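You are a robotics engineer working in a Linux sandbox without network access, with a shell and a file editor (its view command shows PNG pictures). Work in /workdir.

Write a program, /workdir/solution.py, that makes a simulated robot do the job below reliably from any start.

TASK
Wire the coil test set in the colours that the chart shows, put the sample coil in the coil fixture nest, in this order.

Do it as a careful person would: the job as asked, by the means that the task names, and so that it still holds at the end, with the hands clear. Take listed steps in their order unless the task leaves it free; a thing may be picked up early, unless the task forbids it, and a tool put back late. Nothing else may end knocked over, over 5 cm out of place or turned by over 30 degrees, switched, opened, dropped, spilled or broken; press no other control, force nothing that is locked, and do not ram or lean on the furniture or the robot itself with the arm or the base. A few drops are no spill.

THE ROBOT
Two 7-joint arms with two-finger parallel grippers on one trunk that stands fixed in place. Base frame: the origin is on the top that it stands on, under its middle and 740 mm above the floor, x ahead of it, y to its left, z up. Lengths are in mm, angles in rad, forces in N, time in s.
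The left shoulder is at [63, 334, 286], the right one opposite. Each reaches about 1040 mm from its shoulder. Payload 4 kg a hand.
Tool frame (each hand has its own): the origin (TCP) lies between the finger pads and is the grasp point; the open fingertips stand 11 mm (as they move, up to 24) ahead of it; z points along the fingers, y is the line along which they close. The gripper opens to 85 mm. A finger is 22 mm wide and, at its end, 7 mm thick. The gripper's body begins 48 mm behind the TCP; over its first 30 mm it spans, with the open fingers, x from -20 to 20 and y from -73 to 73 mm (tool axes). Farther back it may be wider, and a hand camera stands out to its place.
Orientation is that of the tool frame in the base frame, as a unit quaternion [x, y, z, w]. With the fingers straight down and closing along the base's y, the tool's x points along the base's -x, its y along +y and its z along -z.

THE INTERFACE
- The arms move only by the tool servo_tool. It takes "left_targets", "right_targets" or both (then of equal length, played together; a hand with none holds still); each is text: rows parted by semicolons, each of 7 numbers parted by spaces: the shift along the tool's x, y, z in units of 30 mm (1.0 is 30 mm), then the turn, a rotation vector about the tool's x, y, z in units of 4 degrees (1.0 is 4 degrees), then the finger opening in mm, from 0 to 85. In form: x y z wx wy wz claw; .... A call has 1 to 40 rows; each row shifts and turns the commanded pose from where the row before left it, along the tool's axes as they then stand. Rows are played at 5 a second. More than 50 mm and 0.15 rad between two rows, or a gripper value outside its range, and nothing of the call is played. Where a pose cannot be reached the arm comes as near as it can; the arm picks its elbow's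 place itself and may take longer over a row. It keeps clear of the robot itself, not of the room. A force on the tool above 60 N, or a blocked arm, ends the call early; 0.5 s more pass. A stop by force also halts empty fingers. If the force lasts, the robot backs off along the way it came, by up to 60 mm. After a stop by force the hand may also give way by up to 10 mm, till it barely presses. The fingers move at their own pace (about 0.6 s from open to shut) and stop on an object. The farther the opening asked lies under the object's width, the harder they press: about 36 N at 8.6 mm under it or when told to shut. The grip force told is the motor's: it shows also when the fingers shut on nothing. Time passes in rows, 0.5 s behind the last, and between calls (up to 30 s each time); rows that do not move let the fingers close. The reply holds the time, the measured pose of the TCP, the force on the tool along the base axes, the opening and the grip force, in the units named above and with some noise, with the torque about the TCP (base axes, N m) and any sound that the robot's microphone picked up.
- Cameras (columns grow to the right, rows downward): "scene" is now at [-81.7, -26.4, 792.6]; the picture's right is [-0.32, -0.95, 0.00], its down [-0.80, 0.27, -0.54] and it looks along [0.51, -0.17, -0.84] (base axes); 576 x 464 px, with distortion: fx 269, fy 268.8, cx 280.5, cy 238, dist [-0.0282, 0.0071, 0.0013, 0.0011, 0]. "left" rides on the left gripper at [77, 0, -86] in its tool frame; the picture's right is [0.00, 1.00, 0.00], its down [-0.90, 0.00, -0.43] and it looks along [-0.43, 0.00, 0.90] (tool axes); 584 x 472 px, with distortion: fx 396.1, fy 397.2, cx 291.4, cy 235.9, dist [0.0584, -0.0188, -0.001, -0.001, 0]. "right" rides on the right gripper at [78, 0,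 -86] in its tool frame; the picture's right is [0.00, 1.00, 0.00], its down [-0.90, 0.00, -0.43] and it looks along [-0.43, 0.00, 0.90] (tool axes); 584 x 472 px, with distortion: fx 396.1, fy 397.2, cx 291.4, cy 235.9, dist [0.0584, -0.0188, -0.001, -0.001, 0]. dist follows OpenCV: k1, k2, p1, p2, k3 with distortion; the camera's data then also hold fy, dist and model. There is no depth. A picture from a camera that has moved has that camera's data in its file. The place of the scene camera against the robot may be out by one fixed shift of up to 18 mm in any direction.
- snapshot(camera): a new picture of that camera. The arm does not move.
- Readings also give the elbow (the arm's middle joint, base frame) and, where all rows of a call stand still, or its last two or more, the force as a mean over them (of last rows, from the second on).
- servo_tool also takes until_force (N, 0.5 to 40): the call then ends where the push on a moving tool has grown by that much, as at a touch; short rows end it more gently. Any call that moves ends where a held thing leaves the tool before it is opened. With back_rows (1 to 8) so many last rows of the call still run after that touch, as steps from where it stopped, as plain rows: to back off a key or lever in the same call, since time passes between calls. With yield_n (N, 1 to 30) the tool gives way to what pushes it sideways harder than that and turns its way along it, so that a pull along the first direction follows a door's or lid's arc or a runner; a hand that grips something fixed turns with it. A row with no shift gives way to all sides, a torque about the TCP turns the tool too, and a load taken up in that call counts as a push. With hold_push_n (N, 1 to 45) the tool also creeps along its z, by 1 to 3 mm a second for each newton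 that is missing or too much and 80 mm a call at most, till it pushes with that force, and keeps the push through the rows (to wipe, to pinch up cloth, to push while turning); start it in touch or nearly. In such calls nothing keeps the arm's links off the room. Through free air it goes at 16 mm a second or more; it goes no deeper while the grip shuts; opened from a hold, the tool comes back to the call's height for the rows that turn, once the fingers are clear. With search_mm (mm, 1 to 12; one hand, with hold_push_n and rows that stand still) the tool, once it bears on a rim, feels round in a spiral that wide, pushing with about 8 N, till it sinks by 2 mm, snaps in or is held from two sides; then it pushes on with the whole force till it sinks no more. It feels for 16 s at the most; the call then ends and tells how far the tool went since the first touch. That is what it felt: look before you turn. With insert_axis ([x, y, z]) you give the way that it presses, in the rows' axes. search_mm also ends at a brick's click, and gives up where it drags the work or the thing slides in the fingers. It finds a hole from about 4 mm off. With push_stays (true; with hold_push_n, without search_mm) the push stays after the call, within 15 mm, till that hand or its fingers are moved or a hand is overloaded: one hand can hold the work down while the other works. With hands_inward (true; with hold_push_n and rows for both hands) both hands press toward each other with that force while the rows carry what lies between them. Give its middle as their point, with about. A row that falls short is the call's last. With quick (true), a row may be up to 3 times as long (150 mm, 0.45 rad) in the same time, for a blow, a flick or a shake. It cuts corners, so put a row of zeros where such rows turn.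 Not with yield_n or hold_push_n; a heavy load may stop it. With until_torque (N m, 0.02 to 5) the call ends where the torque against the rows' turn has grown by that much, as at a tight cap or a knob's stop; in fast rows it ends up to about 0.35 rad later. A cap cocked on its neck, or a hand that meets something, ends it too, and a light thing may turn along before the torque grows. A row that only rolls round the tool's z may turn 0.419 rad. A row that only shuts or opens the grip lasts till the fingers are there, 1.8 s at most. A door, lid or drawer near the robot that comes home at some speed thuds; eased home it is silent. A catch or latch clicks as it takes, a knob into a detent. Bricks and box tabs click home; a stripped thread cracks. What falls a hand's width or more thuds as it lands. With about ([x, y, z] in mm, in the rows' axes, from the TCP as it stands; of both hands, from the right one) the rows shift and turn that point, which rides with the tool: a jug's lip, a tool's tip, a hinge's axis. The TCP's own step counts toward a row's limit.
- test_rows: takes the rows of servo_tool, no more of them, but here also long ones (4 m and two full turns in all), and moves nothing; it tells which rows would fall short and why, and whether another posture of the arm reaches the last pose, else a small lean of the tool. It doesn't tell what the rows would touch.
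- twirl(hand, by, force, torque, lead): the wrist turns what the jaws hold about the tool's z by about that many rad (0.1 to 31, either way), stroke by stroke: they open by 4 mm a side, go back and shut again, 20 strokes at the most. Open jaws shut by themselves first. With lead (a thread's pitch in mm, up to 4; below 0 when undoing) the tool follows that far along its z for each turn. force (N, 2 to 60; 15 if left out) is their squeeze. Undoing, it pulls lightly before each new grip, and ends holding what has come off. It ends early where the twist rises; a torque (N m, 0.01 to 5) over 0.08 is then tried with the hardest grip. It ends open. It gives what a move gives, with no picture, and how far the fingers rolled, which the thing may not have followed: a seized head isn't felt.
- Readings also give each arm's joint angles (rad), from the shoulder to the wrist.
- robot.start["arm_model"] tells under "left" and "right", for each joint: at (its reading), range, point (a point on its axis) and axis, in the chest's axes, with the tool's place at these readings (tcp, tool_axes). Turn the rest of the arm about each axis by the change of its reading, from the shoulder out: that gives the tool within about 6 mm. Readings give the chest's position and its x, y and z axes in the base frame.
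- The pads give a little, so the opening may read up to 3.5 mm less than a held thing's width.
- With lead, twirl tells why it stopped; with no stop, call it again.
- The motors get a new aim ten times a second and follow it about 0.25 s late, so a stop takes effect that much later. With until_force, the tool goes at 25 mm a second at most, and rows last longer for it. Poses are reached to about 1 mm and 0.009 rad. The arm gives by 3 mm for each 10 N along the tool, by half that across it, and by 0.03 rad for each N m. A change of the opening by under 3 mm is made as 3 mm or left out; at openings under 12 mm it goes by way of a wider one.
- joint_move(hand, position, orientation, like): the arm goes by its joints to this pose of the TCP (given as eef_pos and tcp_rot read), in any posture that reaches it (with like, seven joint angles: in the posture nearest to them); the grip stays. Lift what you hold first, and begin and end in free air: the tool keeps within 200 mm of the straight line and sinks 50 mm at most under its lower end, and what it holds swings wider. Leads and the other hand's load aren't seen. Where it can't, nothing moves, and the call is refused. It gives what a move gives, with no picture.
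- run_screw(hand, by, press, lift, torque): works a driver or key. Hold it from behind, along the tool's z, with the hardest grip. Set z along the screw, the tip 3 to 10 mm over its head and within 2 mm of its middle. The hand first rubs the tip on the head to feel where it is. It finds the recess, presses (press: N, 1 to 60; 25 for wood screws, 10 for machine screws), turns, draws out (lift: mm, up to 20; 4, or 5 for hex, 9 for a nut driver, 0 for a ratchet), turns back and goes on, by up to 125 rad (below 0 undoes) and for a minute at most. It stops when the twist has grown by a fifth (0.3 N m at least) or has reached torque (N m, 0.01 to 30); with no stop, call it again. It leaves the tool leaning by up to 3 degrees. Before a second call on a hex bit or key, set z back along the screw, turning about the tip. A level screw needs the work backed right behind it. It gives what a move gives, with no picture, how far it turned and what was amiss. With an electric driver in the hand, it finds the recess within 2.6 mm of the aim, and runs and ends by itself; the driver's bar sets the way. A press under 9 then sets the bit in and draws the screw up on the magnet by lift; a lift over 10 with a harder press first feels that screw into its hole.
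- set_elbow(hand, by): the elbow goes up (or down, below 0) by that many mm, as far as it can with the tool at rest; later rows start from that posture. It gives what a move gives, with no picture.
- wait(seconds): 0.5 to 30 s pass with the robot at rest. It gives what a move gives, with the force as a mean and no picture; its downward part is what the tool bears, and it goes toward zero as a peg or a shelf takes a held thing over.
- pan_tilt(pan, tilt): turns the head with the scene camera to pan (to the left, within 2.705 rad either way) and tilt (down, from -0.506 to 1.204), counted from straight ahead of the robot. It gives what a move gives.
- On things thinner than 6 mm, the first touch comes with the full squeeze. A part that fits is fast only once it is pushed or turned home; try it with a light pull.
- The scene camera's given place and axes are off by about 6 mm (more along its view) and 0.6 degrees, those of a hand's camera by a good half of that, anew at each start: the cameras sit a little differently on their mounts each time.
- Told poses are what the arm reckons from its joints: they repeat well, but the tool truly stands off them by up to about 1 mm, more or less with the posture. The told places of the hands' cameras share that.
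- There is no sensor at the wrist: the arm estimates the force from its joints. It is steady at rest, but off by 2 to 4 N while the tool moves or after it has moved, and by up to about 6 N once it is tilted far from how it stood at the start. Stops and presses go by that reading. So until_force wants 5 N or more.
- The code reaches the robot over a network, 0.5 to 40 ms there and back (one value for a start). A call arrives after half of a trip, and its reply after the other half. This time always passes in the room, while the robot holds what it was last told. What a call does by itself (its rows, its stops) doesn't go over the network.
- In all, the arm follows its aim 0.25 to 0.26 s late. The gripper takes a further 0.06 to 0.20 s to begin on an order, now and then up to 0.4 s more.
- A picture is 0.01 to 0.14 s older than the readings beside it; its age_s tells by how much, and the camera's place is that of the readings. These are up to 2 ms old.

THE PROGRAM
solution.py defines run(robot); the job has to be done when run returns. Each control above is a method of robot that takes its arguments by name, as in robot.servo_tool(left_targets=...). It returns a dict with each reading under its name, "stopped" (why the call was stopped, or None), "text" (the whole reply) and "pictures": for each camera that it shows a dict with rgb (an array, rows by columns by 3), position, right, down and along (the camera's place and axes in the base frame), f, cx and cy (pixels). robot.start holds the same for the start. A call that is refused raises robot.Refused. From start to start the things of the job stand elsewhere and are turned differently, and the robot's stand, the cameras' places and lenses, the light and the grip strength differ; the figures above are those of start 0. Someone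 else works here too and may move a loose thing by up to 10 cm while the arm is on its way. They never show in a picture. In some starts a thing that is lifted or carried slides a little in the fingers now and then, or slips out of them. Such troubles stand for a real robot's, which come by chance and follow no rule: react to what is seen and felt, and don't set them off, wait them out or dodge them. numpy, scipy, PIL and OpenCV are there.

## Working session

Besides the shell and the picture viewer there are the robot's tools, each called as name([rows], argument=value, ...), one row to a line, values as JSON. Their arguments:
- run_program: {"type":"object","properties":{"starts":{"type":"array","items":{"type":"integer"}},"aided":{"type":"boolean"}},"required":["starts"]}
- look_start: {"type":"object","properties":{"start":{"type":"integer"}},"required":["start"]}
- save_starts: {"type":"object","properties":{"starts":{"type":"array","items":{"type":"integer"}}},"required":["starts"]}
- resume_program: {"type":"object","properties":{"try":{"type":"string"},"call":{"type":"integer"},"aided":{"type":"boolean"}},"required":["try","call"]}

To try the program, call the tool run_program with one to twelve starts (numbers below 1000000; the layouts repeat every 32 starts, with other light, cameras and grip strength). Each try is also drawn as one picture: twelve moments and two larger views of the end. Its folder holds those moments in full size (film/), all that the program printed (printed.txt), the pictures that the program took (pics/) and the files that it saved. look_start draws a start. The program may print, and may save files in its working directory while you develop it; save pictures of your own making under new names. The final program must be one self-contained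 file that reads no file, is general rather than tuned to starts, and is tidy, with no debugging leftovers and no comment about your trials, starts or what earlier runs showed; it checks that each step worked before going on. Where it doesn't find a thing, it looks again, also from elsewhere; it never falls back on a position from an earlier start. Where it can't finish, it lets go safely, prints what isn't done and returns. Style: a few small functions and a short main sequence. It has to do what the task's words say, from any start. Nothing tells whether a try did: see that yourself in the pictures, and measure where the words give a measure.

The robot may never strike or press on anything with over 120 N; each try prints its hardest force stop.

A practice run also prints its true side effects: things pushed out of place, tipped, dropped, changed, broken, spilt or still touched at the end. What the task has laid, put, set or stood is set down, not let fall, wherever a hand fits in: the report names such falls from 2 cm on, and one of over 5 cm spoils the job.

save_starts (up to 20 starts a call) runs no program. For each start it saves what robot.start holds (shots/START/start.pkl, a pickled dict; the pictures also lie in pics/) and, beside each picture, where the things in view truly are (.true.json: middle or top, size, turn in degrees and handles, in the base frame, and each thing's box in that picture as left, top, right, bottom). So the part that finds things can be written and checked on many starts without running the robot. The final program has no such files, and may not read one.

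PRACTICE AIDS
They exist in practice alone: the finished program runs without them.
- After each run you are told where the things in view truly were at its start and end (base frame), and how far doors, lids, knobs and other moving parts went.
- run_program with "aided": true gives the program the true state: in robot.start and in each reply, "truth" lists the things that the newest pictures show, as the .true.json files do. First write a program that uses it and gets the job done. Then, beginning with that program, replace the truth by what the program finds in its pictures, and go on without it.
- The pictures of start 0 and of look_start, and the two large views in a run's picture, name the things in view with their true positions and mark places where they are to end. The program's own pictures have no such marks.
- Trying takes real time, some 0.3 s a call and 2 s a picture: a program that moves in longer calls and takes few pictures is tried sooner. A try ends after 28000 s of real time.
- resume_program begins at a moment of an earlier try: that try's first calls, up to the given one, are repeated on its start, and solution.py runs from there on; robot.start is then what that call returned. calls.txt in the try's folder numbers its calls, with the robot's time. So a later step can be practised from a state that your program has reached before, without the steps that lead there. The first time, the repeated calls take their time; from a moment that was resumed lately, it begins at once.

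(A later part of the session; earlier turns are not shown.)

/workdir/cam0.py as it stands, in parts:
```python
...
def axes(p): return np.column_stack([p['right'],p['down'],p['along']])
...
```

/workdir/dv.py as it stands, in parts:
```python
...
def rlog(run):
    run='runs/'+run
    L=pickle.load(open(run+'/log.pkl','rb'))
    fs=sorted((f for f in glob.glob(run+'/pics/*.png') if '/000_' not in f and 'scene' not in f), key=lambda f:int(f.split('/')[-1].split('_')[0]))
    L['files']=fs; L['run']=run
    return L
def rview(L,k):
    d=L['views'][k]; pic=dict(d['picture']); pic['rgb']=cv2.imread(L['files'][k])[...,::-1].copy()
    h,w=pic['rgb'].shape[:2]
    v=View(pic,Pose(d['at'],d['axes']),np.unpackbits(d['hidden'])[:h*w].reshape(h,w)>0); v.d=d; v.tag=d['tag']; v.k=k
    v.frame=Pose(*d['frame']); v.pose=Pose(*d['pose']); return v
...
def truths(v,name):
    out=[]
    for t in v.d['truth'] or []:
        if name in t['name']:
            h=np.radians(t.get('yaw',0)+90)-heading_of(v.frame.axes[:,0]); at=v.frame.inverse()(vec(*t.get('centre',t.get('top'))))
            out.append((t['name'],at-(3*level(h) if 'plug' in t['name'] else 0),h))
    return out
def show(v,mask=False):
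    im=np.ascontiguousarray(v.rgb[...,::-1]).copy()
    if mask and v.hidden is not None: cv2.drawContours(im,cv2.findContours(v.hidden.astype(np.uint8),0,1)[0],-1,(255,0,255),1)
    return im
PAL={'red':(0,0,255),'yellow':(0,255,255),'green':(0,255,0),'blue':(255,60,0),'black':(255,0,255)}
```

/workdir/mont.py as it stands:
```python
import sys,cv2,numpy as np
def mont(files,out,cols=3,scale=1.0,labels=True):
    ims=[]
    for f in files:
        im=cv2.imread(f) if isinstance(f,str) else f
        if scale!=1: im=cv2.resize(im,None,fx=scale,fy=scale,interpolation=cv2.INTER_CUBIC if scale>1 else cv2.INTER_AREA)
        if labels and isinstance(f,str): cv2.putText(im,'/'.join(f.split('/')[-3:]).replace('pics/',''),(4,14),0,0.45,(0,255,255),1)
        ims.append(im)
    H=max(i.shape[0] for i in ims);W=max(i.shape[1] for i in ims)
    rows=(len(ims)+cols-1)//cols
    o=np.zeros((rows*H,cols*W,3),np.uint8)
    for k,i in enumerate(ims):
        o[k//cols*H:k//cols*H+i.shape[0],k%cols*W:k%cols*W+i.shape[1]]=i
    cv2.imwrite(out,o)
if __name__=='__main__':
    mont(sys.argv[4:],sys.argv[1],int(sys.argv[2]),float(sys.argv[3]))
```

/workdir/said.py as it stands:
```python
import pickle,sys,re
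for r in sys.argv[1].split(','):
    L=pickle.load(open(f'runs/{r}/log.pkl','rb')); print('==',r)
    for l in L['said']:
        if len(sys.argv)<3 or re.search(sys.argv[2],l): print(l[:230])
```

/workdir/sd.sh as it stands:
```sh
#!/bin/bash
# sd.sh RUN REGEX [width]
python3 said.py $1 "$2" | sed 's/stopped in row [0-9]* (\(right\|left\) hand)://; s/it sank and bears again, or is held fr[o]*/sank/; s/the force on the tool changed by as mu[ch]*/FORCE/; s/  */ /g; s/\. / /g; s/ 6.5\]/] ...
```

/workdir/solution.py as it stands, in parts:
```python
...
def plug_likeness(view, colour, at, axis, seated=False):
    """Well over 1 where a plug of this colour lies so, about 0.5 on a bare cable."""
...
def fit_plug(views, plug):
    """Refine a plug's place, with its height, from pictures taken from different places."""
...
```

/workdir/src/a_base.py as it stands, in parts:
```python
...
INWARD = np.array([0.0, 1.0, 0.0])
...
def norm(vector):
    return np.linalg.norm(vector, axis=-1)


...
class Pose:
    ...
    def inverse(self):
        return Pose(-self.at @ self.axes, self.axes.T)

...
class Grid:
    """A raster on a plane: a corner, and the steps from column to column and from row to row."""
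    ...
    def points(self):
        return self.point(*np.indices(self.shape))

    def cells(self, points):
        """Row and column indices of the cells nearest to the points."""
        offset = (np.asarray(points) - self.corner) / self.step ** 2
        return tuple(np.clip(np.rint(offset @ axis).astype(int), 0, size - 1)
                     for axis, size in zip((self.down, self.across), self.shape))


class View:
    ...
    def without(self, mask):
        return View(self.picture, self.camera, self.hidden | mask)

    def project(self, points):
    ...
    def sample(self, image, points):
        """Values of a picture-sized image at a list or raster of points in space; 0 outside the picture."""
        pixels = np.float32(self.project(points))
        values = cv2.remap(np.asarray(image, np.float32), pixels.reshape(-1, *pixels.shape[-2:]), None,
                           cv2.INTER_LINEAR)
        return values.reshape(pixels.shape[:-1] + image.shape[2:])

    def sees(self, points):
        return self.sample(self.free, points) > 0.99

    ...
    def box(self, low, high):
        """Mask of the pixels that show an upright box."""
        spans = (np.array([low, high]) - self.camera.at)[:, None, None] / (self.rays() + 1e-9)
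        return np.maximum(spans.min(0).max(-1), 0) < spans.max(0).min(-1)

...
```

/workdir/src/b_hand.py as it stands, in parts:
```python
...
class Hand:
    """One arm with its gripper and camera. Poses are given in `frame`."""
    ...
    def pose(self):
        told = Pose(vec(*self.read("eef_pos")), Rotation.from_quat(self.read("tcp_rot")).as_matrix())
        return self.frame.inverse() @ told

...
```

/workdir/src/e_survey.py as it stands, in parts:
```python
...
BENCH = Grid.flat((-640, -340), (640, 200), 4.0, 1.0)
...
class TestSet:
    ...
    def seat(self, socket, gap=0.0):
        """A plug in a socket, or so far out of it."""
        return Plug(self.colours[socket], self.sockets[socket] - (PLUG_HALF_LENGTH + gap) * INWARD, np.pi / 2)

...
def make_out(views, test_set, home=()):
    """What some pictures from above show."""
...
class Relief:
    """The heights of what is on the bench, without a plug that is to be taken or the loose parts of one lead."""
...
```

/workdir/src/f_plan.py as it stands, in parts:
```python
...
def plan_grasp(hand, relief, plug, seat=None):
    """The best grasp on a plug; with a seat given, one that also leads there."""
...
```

```bash
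cd /workdir; cat > t3.py <<'E'
from dv import *
ims=[]
for r in ('014_start0','014_start12','014_start25'):
    L=rlog(r); T=TestSet(**L['extra']['set']); print(r,T.nest)
    for k,d in enumerate(L['views']):
        if d['tag'].startswith('coil'):
            v=rview(L,k); t=truths(v,'sample coil')
            if t and k<128: print('  ',k,d['tag'],t[0][1],round(np.degrees(t[0][2])%90), 'in hand',v.pose.inverse()(t[0][1]) if 'held' in d['tag'] else '')
def crop(r,k,c=None,h=110):
    L=rlog(r); v=rview(L,k); t=truths(v,'sample coil')[0]; c=np.int32(v.project(t[1])); x=int(np.clip(c[0]-h,0,584-2*h)); y=int(np.clip(c[1]-h,0,472-2*h)); return show(v)[y:y+2*h,x:x+2*h]
ims=[crop('014_start0',k) for k in (93,94,95,96,97)]+[crop('014_start12',k) for k in (84,85,86,87,88)]+[crop('014_start25',k) for k in (120,121,122,123,124)]
mont(ims,'v/a.png',5,1.6)
E
python3 t3.py
```

```text
014_start0 [-18.6  55.   62. ]
   91 coil [350.  -31.8  21. ] 22 in hand 
   92 coil [350.  -31.8  21. ] 22 in hand 
   93 coil held [350.  -31.8  21. ] 22 in hand [-8.2 -0.7 15.3]
   94 coil held [-18.9  53.6 101. ] 85 in hand [-8.4 -0.3 15. ]
   95 coil held [-15.9  54.6  88. ] 85 in hand [-8.9  0.1 14.8]
   96 coil placed [-17.9  56.6  85. ] 86 in hand 
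   97 coil placed [-17.9  56.6  85. ] 86 in hand 
014_start12 [ 4.4 55.  62. ]
   82 coil [ 293.1 -199.9   21. ] 54 in hand 
   83 coil [ 293.1 -199.9   21. ] 54 in hand 
   84 coil held [ 294.1 -198.9   21. ] 54 in hand [-2.7 -0.5 16.5]
   85 coil held [  3.  54. 102.] 0 in hand [-3.6 -0.5 16.2]
   86 coil held [ 4. 54. 83.] 0 in hand [-2.8 -0.1 16.4]
   87 coil placed [ 4. 54. 83.] 0 in hand 
   88 coil placed [ 4. 54. 83.] 0 in hand 
   89 coil held [ 4. 55. 83.] 1 in hand [ 0.5 -0.2 16.3]
   90 coil held [  5.  55. 102.] 13 in hand [-0.4  0.  16.3]
   91 coil held [ 2. 57. 88.] 14 in hand [ 0.4  0.  16.2]
   92 coil placed [ 4. 54. 85.] 9 in hand 
   93 coil placed [ 4. 54. 85.] 9 in hand 
014_start25 [-9.7 55.  62. ]
   118 coil [ 284.2 -173.2   21. ] 7 in hand 
   119 coil [ 284.2 -173.2   21. ] 7 in hand 
   120 coil held [ 284.2 -172.2   21. ] 8 in hand [ 8.9  0.6 12.5]
   121 coil held [ -8.   55.5 102. ] 1 in hand [ 9.4  0.4 12.8]
   122 coil held [-8.  55.5 83. ] 1 in hand [ 9.   0.1 12.7]
   123 coil placed [-8.  55.5 83. ] 1 in hand 
   124 coil placed [-8.  55.5 83. ] 1 in hand 
   125 coil held [-10.   55.5  83. ] 2 in hand [ 0.2 -0.1 15.7]
   126 coil held [-10.   54.5 103. ] 79 in hand [-0.6 -0.5 15.1]
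   127 coil held [-10.1  56.5  88. ] 79 in hand [-0.4  0.6 15.5]
```

View /workdir/v/a.png

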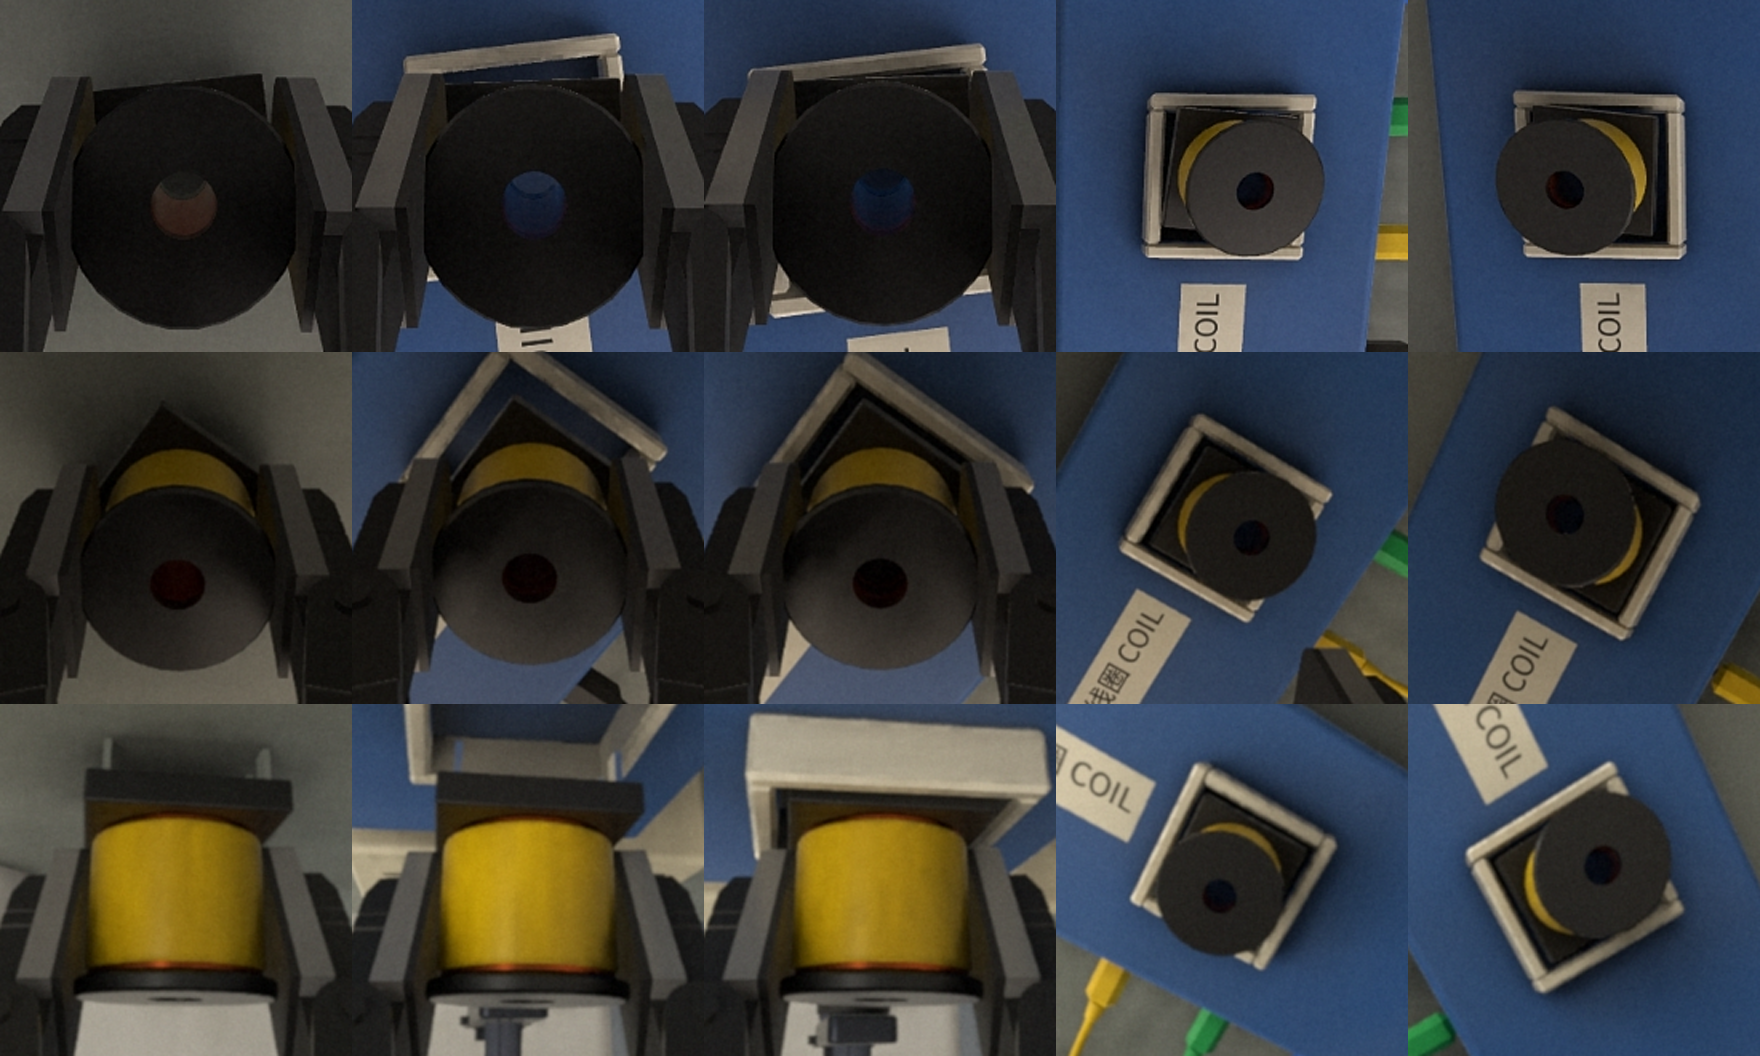

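```bash
cd /workdir; cat > t3.py <<'E'
from dv import *
ims=[]
for r,ks in (('014_start0',(16,28,63,69,75)),('014_start25',(16,19+3,45,99,None))):
    L=rlog(r)
    for k in ks:
        if k is None: continue
        while L['views'][k]['tag']!='held': k+=1
        v=rview(L,k); ims.append(show(v)[190:472,190:400]); cv2.putText(ims[-1],f'{r[-2:]} {k}',(3,14),0,.5,(0,255,255),1)
        print(r,k,v.pose.at,v.pose.axes[:,2]*100,[(v.pose.inverse()(at),at,round(np.degrees(h))) for n,at,h in truths(v,'plug') if norm(at-v.pose.at)<40])
L=rlog('014_start12'); v=rview(L,87); g=Grid((4.4-30,55+30,74),(0.2,0,0),(0,-0.2,0),300,282)
im=np.uint8(np.clip(v.sample(v.rgb,g.points())*1.8,0,255))[...,::-1].copy()
for h in (18,20.5): cv2.rectangle(im,(int(150-h*5),int(150-h*5)),(int(150+h*5),int(150+h*5)),(0,255,0),1)
ims.append(im[:,45:255]); mont(ims,'v/a.png',5,1.7)
E
python3 t3.py; ./sd.sh 014_start0 'grasp' | sed -n '2p;4p;9,12p'; ./sd.sh 014_start25 'grasp|search|press' | awk '/^v(1[67]|4[56]|99|100) /'
```

```text
014_start0 16 [196.9 -47.7  50.5] [  0.3  15.  -98.9] [(array([ 4.8, -0.1, 22.5]), array([197. , -39.6,  29. ]), 90)]
014_start0 28 [147.3 -44.5  53.2] [   0.4   -2.7 -100. ] [(array([ 3.6,  0.5, 27.1]), array([147.9, -41.6,  26. ]), 89)]
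014_start0 63 [-380.5  -53.5   48.8] [-52.4  45.9 -71.7] [(array([-1.7,  0.5, 26.1]), array([-394.,  -40.,   31.]), 90)]
014_start0 69 [-88.  -44.4  53.4] [  0.4  -4.4 -99.9] [(array([ 5.2, -0. , 25.2]), array([-88. , -40.3,  28. ]), 91)]
014_start0 75 [-334.2  -47.    53.5] [-40.5  15.1 -90.2] [(array([-3. ,  0.3, 26.7]), array([-345.,  -40.,   30.]), 90)]
014_start25 16 [197.9 -47.7  48.8] [ 40.3  14.9 -90.3] [(array([-5.3,  0.3, 21.5]), array([206. , -39.3,  30. ]), 90)]
014_start25 22 [151.1 -51.3  50.7] [ 19.6  30.6 -93.2] [(array([-3.6, -0.3, 24.5]), array([156. , -40.4,  29. ]), 89)]
014_start25 45 [-78.7 -47.2  51.9] [ -0.    7.6 -99.7] [(array([-4.9, -0.7, 22.3]), array([-78. , -40.6,  30. ]), 90)]
014_start25 99 [-330.8  -47.2   48. ] [-20.7  18.  -96.2] [(array([ 1.8, -0.1, 20.1]), array([-335. ,  -41.8,   29. ]), 90)]
v16 grasp blue[ 204.4 -101.4 8.5] h354 r1 s1.05 cost 0.0 z28.6 open26 zaxis[ 17 -2 -98] held[ 3.7 0 21.1] [t71 #42 w85.3 F[0, 1, 0] ]
v28 grasp green[ 55.2 -142.5 8.2] h342 r1 s1.03 cost 0.1 z29.5 open26 zaxis[ 0 0 -100] held[ 4 0 21.3] [t191 #95 w85.3 F[-1, 1, 1] ]
v58 grasp red[-231 -213.7 7.6] h179 r1 s1.10 cost inf [t568 #242 w85.3 F[0, 1, 1] ]
v63 grasp black[-356.1 -204.4 7.2] h181 r2 s0.64 cost 2.3 z28.2 open26 zaxis[-50 -1 -87] held[-1.3 0 25.1] [t600 #256 w85.3 F[-1, 1, 2] ]
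v69 grasp black[ 42.8 -208.9 7.2] h350 r2 s0.51 cost 0.1 z29.5 open26 zaxis[ 0 0 -100] held[ 4 0 22.3] [t665 #287 w85.3 F[-2, 1, 1] ]
v75 grasp red[-231 -214.5 7.9] h178 r1 s1.11 cost 1.2 z31.2 open26 zaxis[-17 0 -98] held[-3.2 0 24.3] [t737 #320 w85.3 F[0, -1, 2] ]
v16 grasp blue[112.1 -58.1] h-1 r1 s1.02 cost 0.6 z27.2 open26 zaxis[ 17 0 -98] held[-3.6 0 21.7] [t83 #46 w85.3 F[0, -2, -2] ]
v17 search [ 0.2 -4.7 1.3] [0.2, -2.5, 0.3] [t130 #56 w12.8 F[-2, 9, -6] ]
v17 search [ 0.7 -7.5 2.1] [-0.7, -3.2, 0.2] [t138 #58 w13.3 F[1, 1, 1] sank ]
v17 press False 5 [ 0.6 -7.1 2.2] [ 0.3 -38.7 1.7] [t143 #63 w13.3 F[-1, 39, -1] ]
v45 grasp black[ 61.5 -217.9 7.4] h353 r-4 s0.59 cost 0.3 z29.5 open26 zaxis[ 0 0 -100] held[-4 0 22.1] [t412 #185 w85.3 F[0, -1, -3] ]
v46 search [ 1.4 -8.2 -1.6] [-1.8, -7.5, -2.3] [t446 #195 w13.3 F[0, -1, -2] sank ]
v46 press False 9 [ 1.2 -8.4 -2.2] [ 1.3 -36.4 0.3] [t457 #204 w13.3 F[-2, 37, -2] ]
v46 search [ 0.4 -3.6 0.8] [-1.1, -11.9, -0.1] [t465 #207 w12.8 F[1, 2, -3] sank ]
v46 press True 7 [1.2 0.8 0.4] [ -0.3 -28.2 1 ] [t473 #214 w12.8 F[-1, 29, -1] heard: snap]
v99 grasp red[-206.7 -152.3 7.8] h194 r0 s1.11 cost 0.3 z27.2 open26 zaxis[-17 -4 -98] held[ 3.9 0 20.4] [t994 #412 w85.3 F[2, 2, 0] ]
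v100 search [ 1.6 -7.4 3.1] [-3.0, -6.3, 4.4] [t1033 #420 w12.8 F[2, 3, -1] sank ]
v100 press False 11 [ 1.5 -3.4 1.8] [ 4.3 -32.3 0.2] [t1047 #432 w12.8 F[3, 5, 1] the arm was blocked; the commanded pose ]
v100 search [ 1.5 -7.8 3.3] [-2.8, -5.9, 3.5] [t1055 #435 w12.8 F[0, 2, -3] sank ]
v100 press False 11 [ 1.5 -3.9 2 ] [ 3.8 -34.7 1 ] [t1069 #447 w12.8 F[1, 2, -4] the arm was blocked; the commanded pose ]
```

View /workdir/v/a.png

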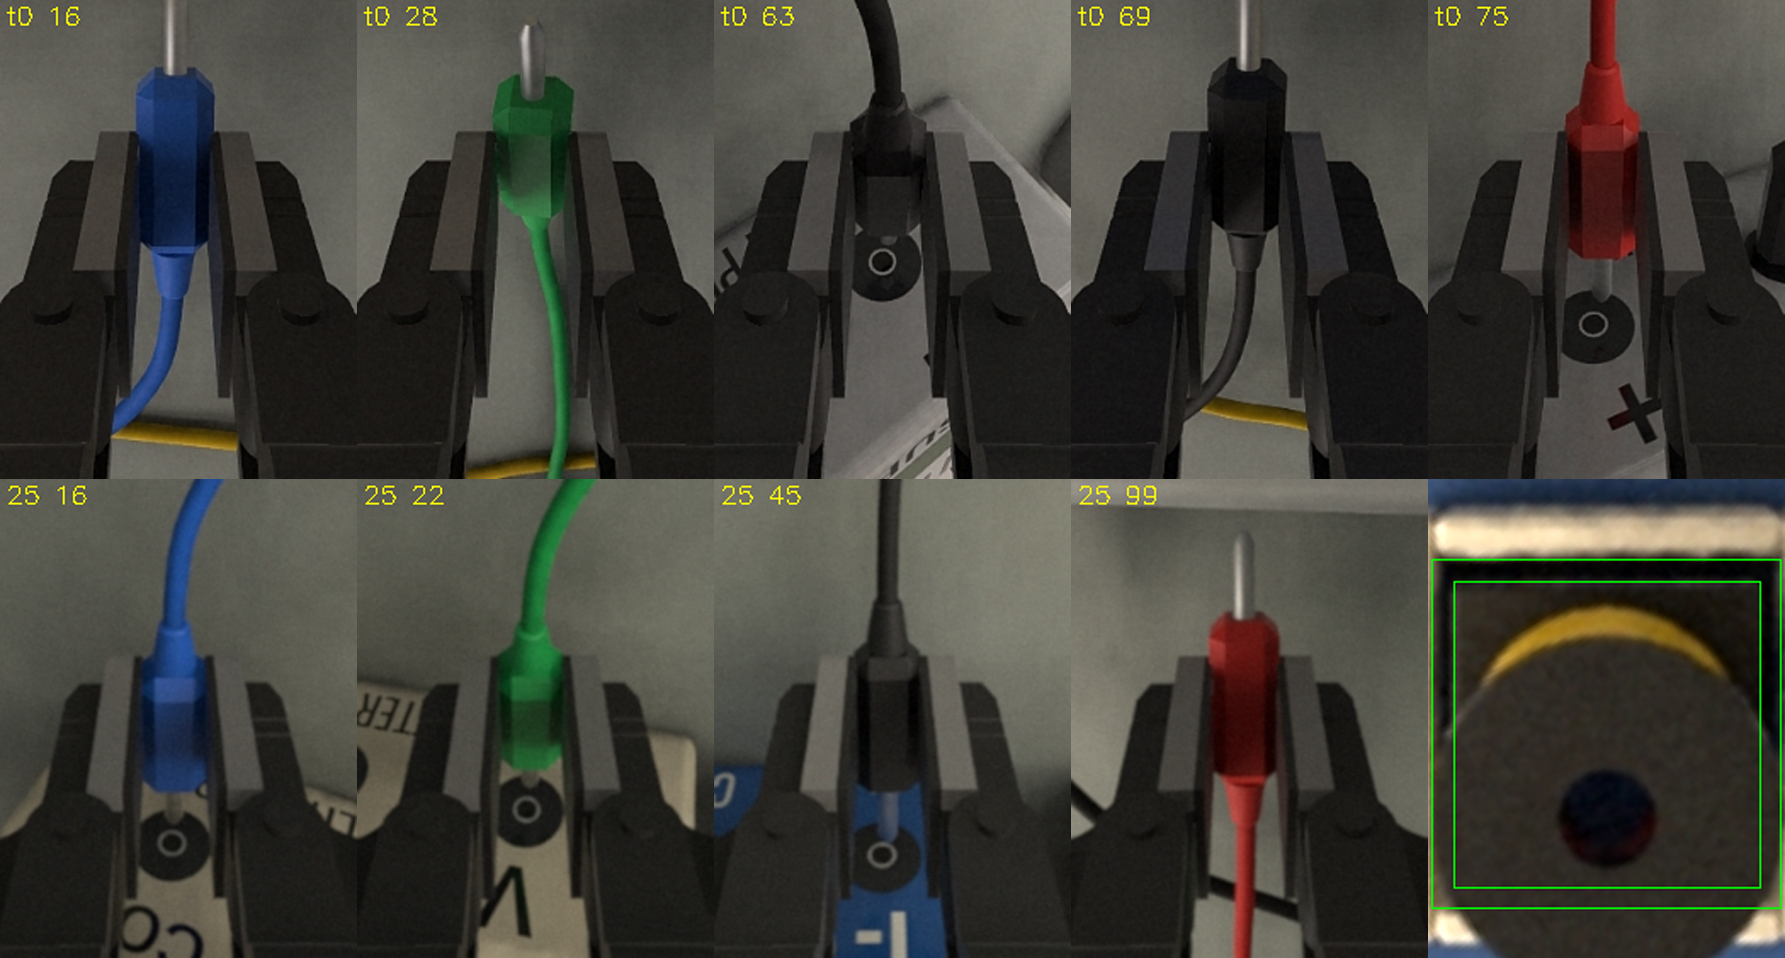

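```bash
cd /workdir; cat >> dv.py <<'E'
class _R:
    def __init__(s,L): s.start=L['start']
def setup(L):
    v=rview(L,len(L['views'])-1); return Hand(_R(L),v.d['side'],v.frame),TestSet(**L['extra']['set'])
def group(L,end):
    """the views with one tag that end just before index `end`"""
    k=end-1
    while k>0 and L['views'][k-1]['tag']==L['views'][end-1]['tag'] and L['views'][k]['clock']-L['views'][k-1]['clock']<14: k-=1
    return [rview(L,j) for j in range(k,end)]
def heat(R): return cv2.applyColorMap(np.uint8(np.sqrt(np.clip(R.heights/66,0,1))*255),cv2.COLORMAP_BONE)
def px(p): return np.int32(BENCH.cells(p)[::-1]).T.copy()
E
cat > t3.py <<'E'
from dv import *
ims=[];ims2=[]
for r,e,col,at in (('014_start0',58,'red',(-231,-214)),('014_start8',22,'green',(-269,-175)),('014_start17',58,'red',(2,-228)),('014_start25',34,'yellow',(-406,-186)),('014_start12',52,'red',(-196,-251)),('014_start0',28,'green',(55,-142)),('014_start0',69,'black',(43,-209))):
    L=rlog(r); h,T=setup(L); vs=[rview(L,e-2),rview(L,e-1)]; S=make_out(vs,T)
    p=[q for q in S.loose if q.colour==col and norm(q.at[:2]-at)<20][0]; f=fit_plug(vs,p); S.loose=[f]+[q for q in S.loose if q is not p]
    R=Relief(T,S,f); r0,c0=BENCH.cells(f.at); im=heat(R)
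    for c,m in S.cables.items(): im[m&(R.heights>0)]=(im[m&(R.heights>0)]*0.5+np.array(PAL[c])*0.5)
    ims.append(cv2.resize(im[r0+45:r0-45:-1,c0-45:c0+45],(270,270),interpolation=0))
    g=Grid((f.at[0]-45,f.at[1]+45,4),(1/3,0,0),(0,-1/3,0),270,270); ims2.append(np.uint8(vs[0].sample(vs[0].rgb,g.points()))[...,::-1])
    print(r,e,f.at,plan_grasp(h,R,f).cost,[ (round(float(R.heights[r0-25:r0+25,c0-25:c0+25].max()),1))])
mont(ims+ims2,'v/a.png',7,1)
E
python3 t3.py
```

```text
014_start0 58 [-231.  -213.7    7.6] inf [13.0]
014_start8 22 [-269.3 -175.4    6.6] 2.6727250763526147 [4.0]
014_start17 58 [   2.2 -227.8    7.6] inf [13.0]
014_start25 34 [-405.8 -185.7    6.5] 1.560031228879723 [4.0]
014_start12 52 [-196.  -251.1    7.8] inf [13.0]
014_start0 28 [  55.2 -142.5    8.2] 0.12 [4.0]
014_start0 69 [  42.8 -208.9    7.2] 0.12 [4.0]
```

View /workdir/v/a.png

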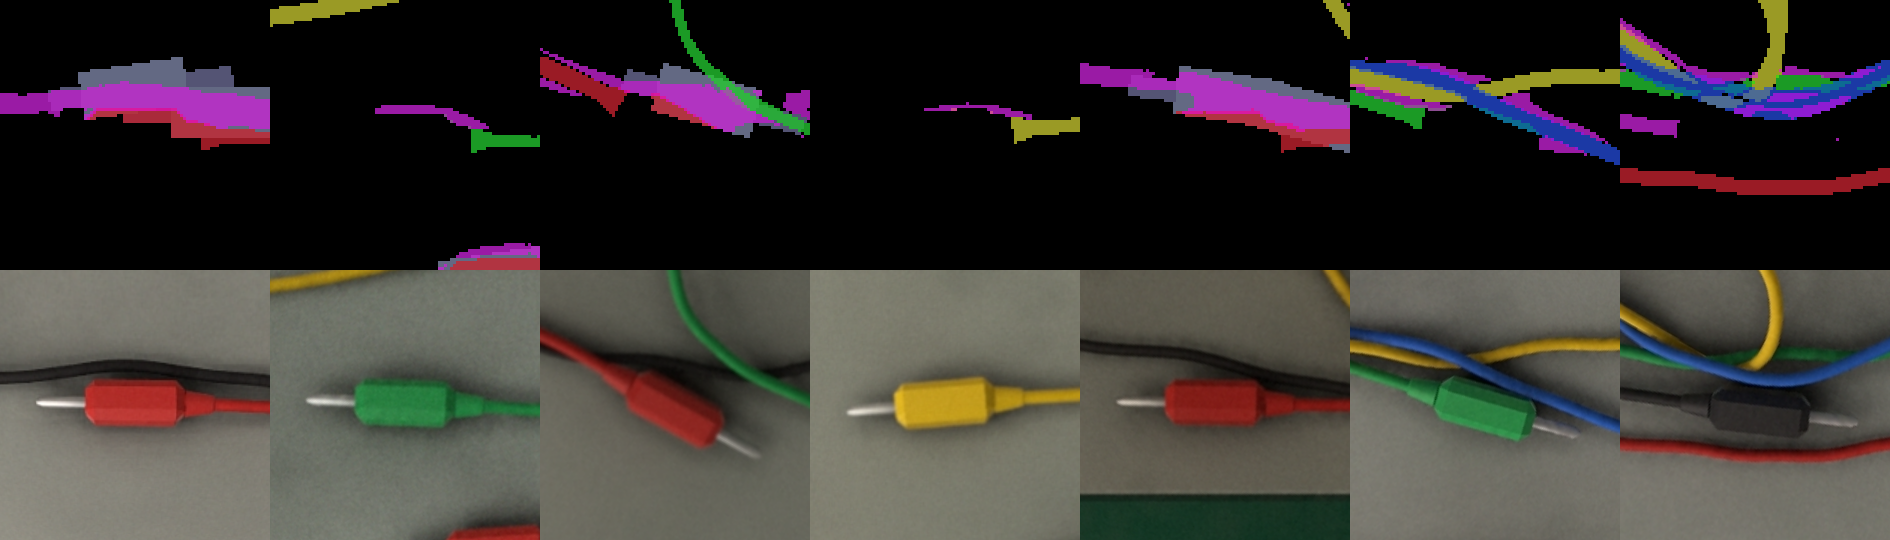

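```bash
cd /workdir; cat > t4.py <<'E'
import json,glob,numpy as np
out=[]
for s in range(32):
    T=json.load(open(glob.glob(f'shots/{s}/pics/*scene*.true.json')[0])); T=T if isinstance(T,list) else T.get('things',T)
    for c in ('red','black','yellow','green','blue'):
        d=sorted((round(t['centre'][0]),round(abs(t['centre'][1])-100)) for t in T if t['name']==c+' plug')
        if d and max(x[1] for x in d)<55: out.append((s,c,d))
print(out)
E
python3 t4.py; ./sd.sh 014_start8 'survey|search|press' 400 | awk '/^v(68|71|74|77) /' | sed 's/loose.*| in/in/' | cut -c1-170;  ./sd.sh 014_start17 '.' 400 | awk '/^v(75|77|78|81|91) /' | cut -c1-230
cat > t3.py <<'E'
from dv import *
L=rlog('014_start17'); h,T=setup(L)
for i,(n,kw,rep) in enumerate(L['calls']):
    if isinstance(rep,dict) and 'heard' in rep and i>300: print(i,rep['heard'],rep['clock'])
ims=[]
for k in list(range(78,81))+list(range(81,91)):
    v=rview(L,k); s=T.seat(0).at
    if v.sees(s[None])[0]:
        g=Grid((s[0]-60,10,30),(0.5,0,0),(0,-0.5,0),240,240); ims.append(np.uint8(v.sample(v.rgb,g.points()))[...,::-1].copy())
        w=v.without(v.box(*T.cases)); gaps=np.arange(-2,15.); sc=plug_likeness(w,'black',np.array([T.seat(0,g).at for g in gaps]),INWARD,True)
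        print(k,v.camera.at,gaps[sc.argmax()],round(sc.max(),2),[at for n,at,hh in truths(v,'black plug')][:1])
L=rlog('014_start8'); h,T=setup(L)
for k in range(71,74):
    v=rview(L,k); s=T.seat(3).at
    if v.sees(s[None])[0]:
        g=Grid((s[0]-60,10,30),(0.5,0,0),(0,-0.5,0),240,240); ims.append(np.uint8(v.sample(v.rgb,g.points()))[...,::-1].copy())
mont(ims,'v/a.png',7,1)
E
python3 t3.py
```

```text
[(2, 'green', [(248, 22), (781, 34)]), (8, 'blue', [(217, 34), (751, 44)]), (9, 'blue', [(185, 36), (719, 45)]), (11, 'blue', [(266, 26), (800, 22)]), (12, 'green', [(280, 26), (813, 43)]), (15, 'blue', [(85, 35), (619, 26)]), (18, 'yellow', [(141, 40), (675, 48)]), (19, 'blue', [(148, 26), (682, 40)]), (24, 'blue', [(197, 39), (731, 51)])]
v68 survey in 5:0/1.3 6:-2/1.2 7:0/1.3 8:-2/1.3 9:0/1.3 | coil [ 310 -126 0.] [t639 #284 w85.2 F[0, 0, 0] ]
v71 search [-0.6 -5.9 2.3] [-0.7, 10.7, 2.1] [t689 #299 w13.2 F[-1, 0, 1] sank ]
v71 press True 4 [-1.4 -0.9 1.7] [ -0.4 -17.4 0 ] [t694 #303 w13.2 F[-1, -16, 1] heard: snap]
v74 survey in 3:9/1.1 5:0/1.3 6:-1/1.3 7:0/1.3 8:-2/1.2 9:-1/1.3 | coil [ 310 -126 0.] [t712 #314 w85.2 F[0, 3, -1] ]
v74 press False 11 [-1 8.8 1 ] [ 0 -40 2.5] [t738 #331 w12.8 F[0, -40, 2] ]
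v77 survey in 3:8/1.1 5:0/1.3 6:-2/1.3 7:0/1.3 8:-2/1.3 9:-1/1.3 | coil [ 310 -126 0.] [t753 #341 w85.2 F[0, 1, -1] ]
v77 press False 11 [-1 8.6 1.1] [ -0.2 -41.1 0.7] [t779 #358 w12.8 F[0, -41, 1] ]
v75 survey loose bla(-350,-168) bla(160,-188) | in 1:-1/1.3 2:-2/1.3 3:0/1.3 5:0/1.3 6:-2/1.3 7:-1/1.3 8:-2/1.3 9:-1/1.3 | coil [329 -22 0.] [t704 #320 w85.3 F[1, 1, -2] ]
v75 costs {0: 2.8, 4: 0.4}
v75 job 0 black[-350 -168] h210 r0 s1.13 2.81 True
v77 grasp black[-352 -169.9 6.9] h208 r0 s0.60 cost 2.5 z28.2 open26 zaxis[-44 -24 -87] held[-1.2 0 25.3] [t718 #325 w85.3 F[1, 2, 0] ]
v77 carried True [-412.3 -110.6 103.6] [t749 #333 w13.3 F[0, 0, 1] ]
v78 search [ 1.9 -2.6 2 ] [0.8, 9.2, 1.3] [t753 #335 w13.0 F[0, -1, 0] sank ]
v78 press True 4 [1.3 2.3 1.3] [ 0.3 -24.7 1.7] [t758 #339 w13.0 F[0, -24, 3] heard: snap]
v81 survey loose bla(92,-190) | in 0:9/0.6 1:1/1.3 2:0/1.3 3:1/1.2 5:0/1.3 6:-2/1.2 7:-1/1.3 8:-2/1.2 9:-1/1.3 | coil [329 -22 0.] [t778 #350 w85.3 F[1, 1, -1] ]
v81 no grip [0.9 0.6 8.6] [t793 #356 w29.9 F[2, 1, 1] ]
v91 survey loose bla(94,-190) | in 1:0/1.3 2:-1/1.3 3:1/1.3 5:1/1.3 6:-2/1.2 7:0/1.3 8:-2/1.2 9:-1/1.3 | coil [325 -18 0.] [t843 #379 w85.3 F[1, 2, 0] ]
v91 costs {0: inf, 4: inf}
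v91 job 4 black[ 94 -190] h337 r0 s0.94 inf True
v91 tug 4 105 [ 94 -190 0.] (array([ -60.2, -149.5, 24.5]), array([-119.6, -141 , 24.5]))
v91 tugged True [t869 #386 w2.9 F[2, 1, 0] ]
308 snap 685.8
338 snap 758.2
759 thud 1893.0
78 [-299.9 -129.3  420.2] 9.0 0.6 [array([-369. ,  -21.1,   30. ])]
81 [-299.7 -130.3  419.2] 9.0 0.64 [array([-368.9,  -21.1,   29. ])]
85 [-450.8  -51.3  419.4] 6.0 0.66 [array([-368.9,  -21.1,   29. ])]
```

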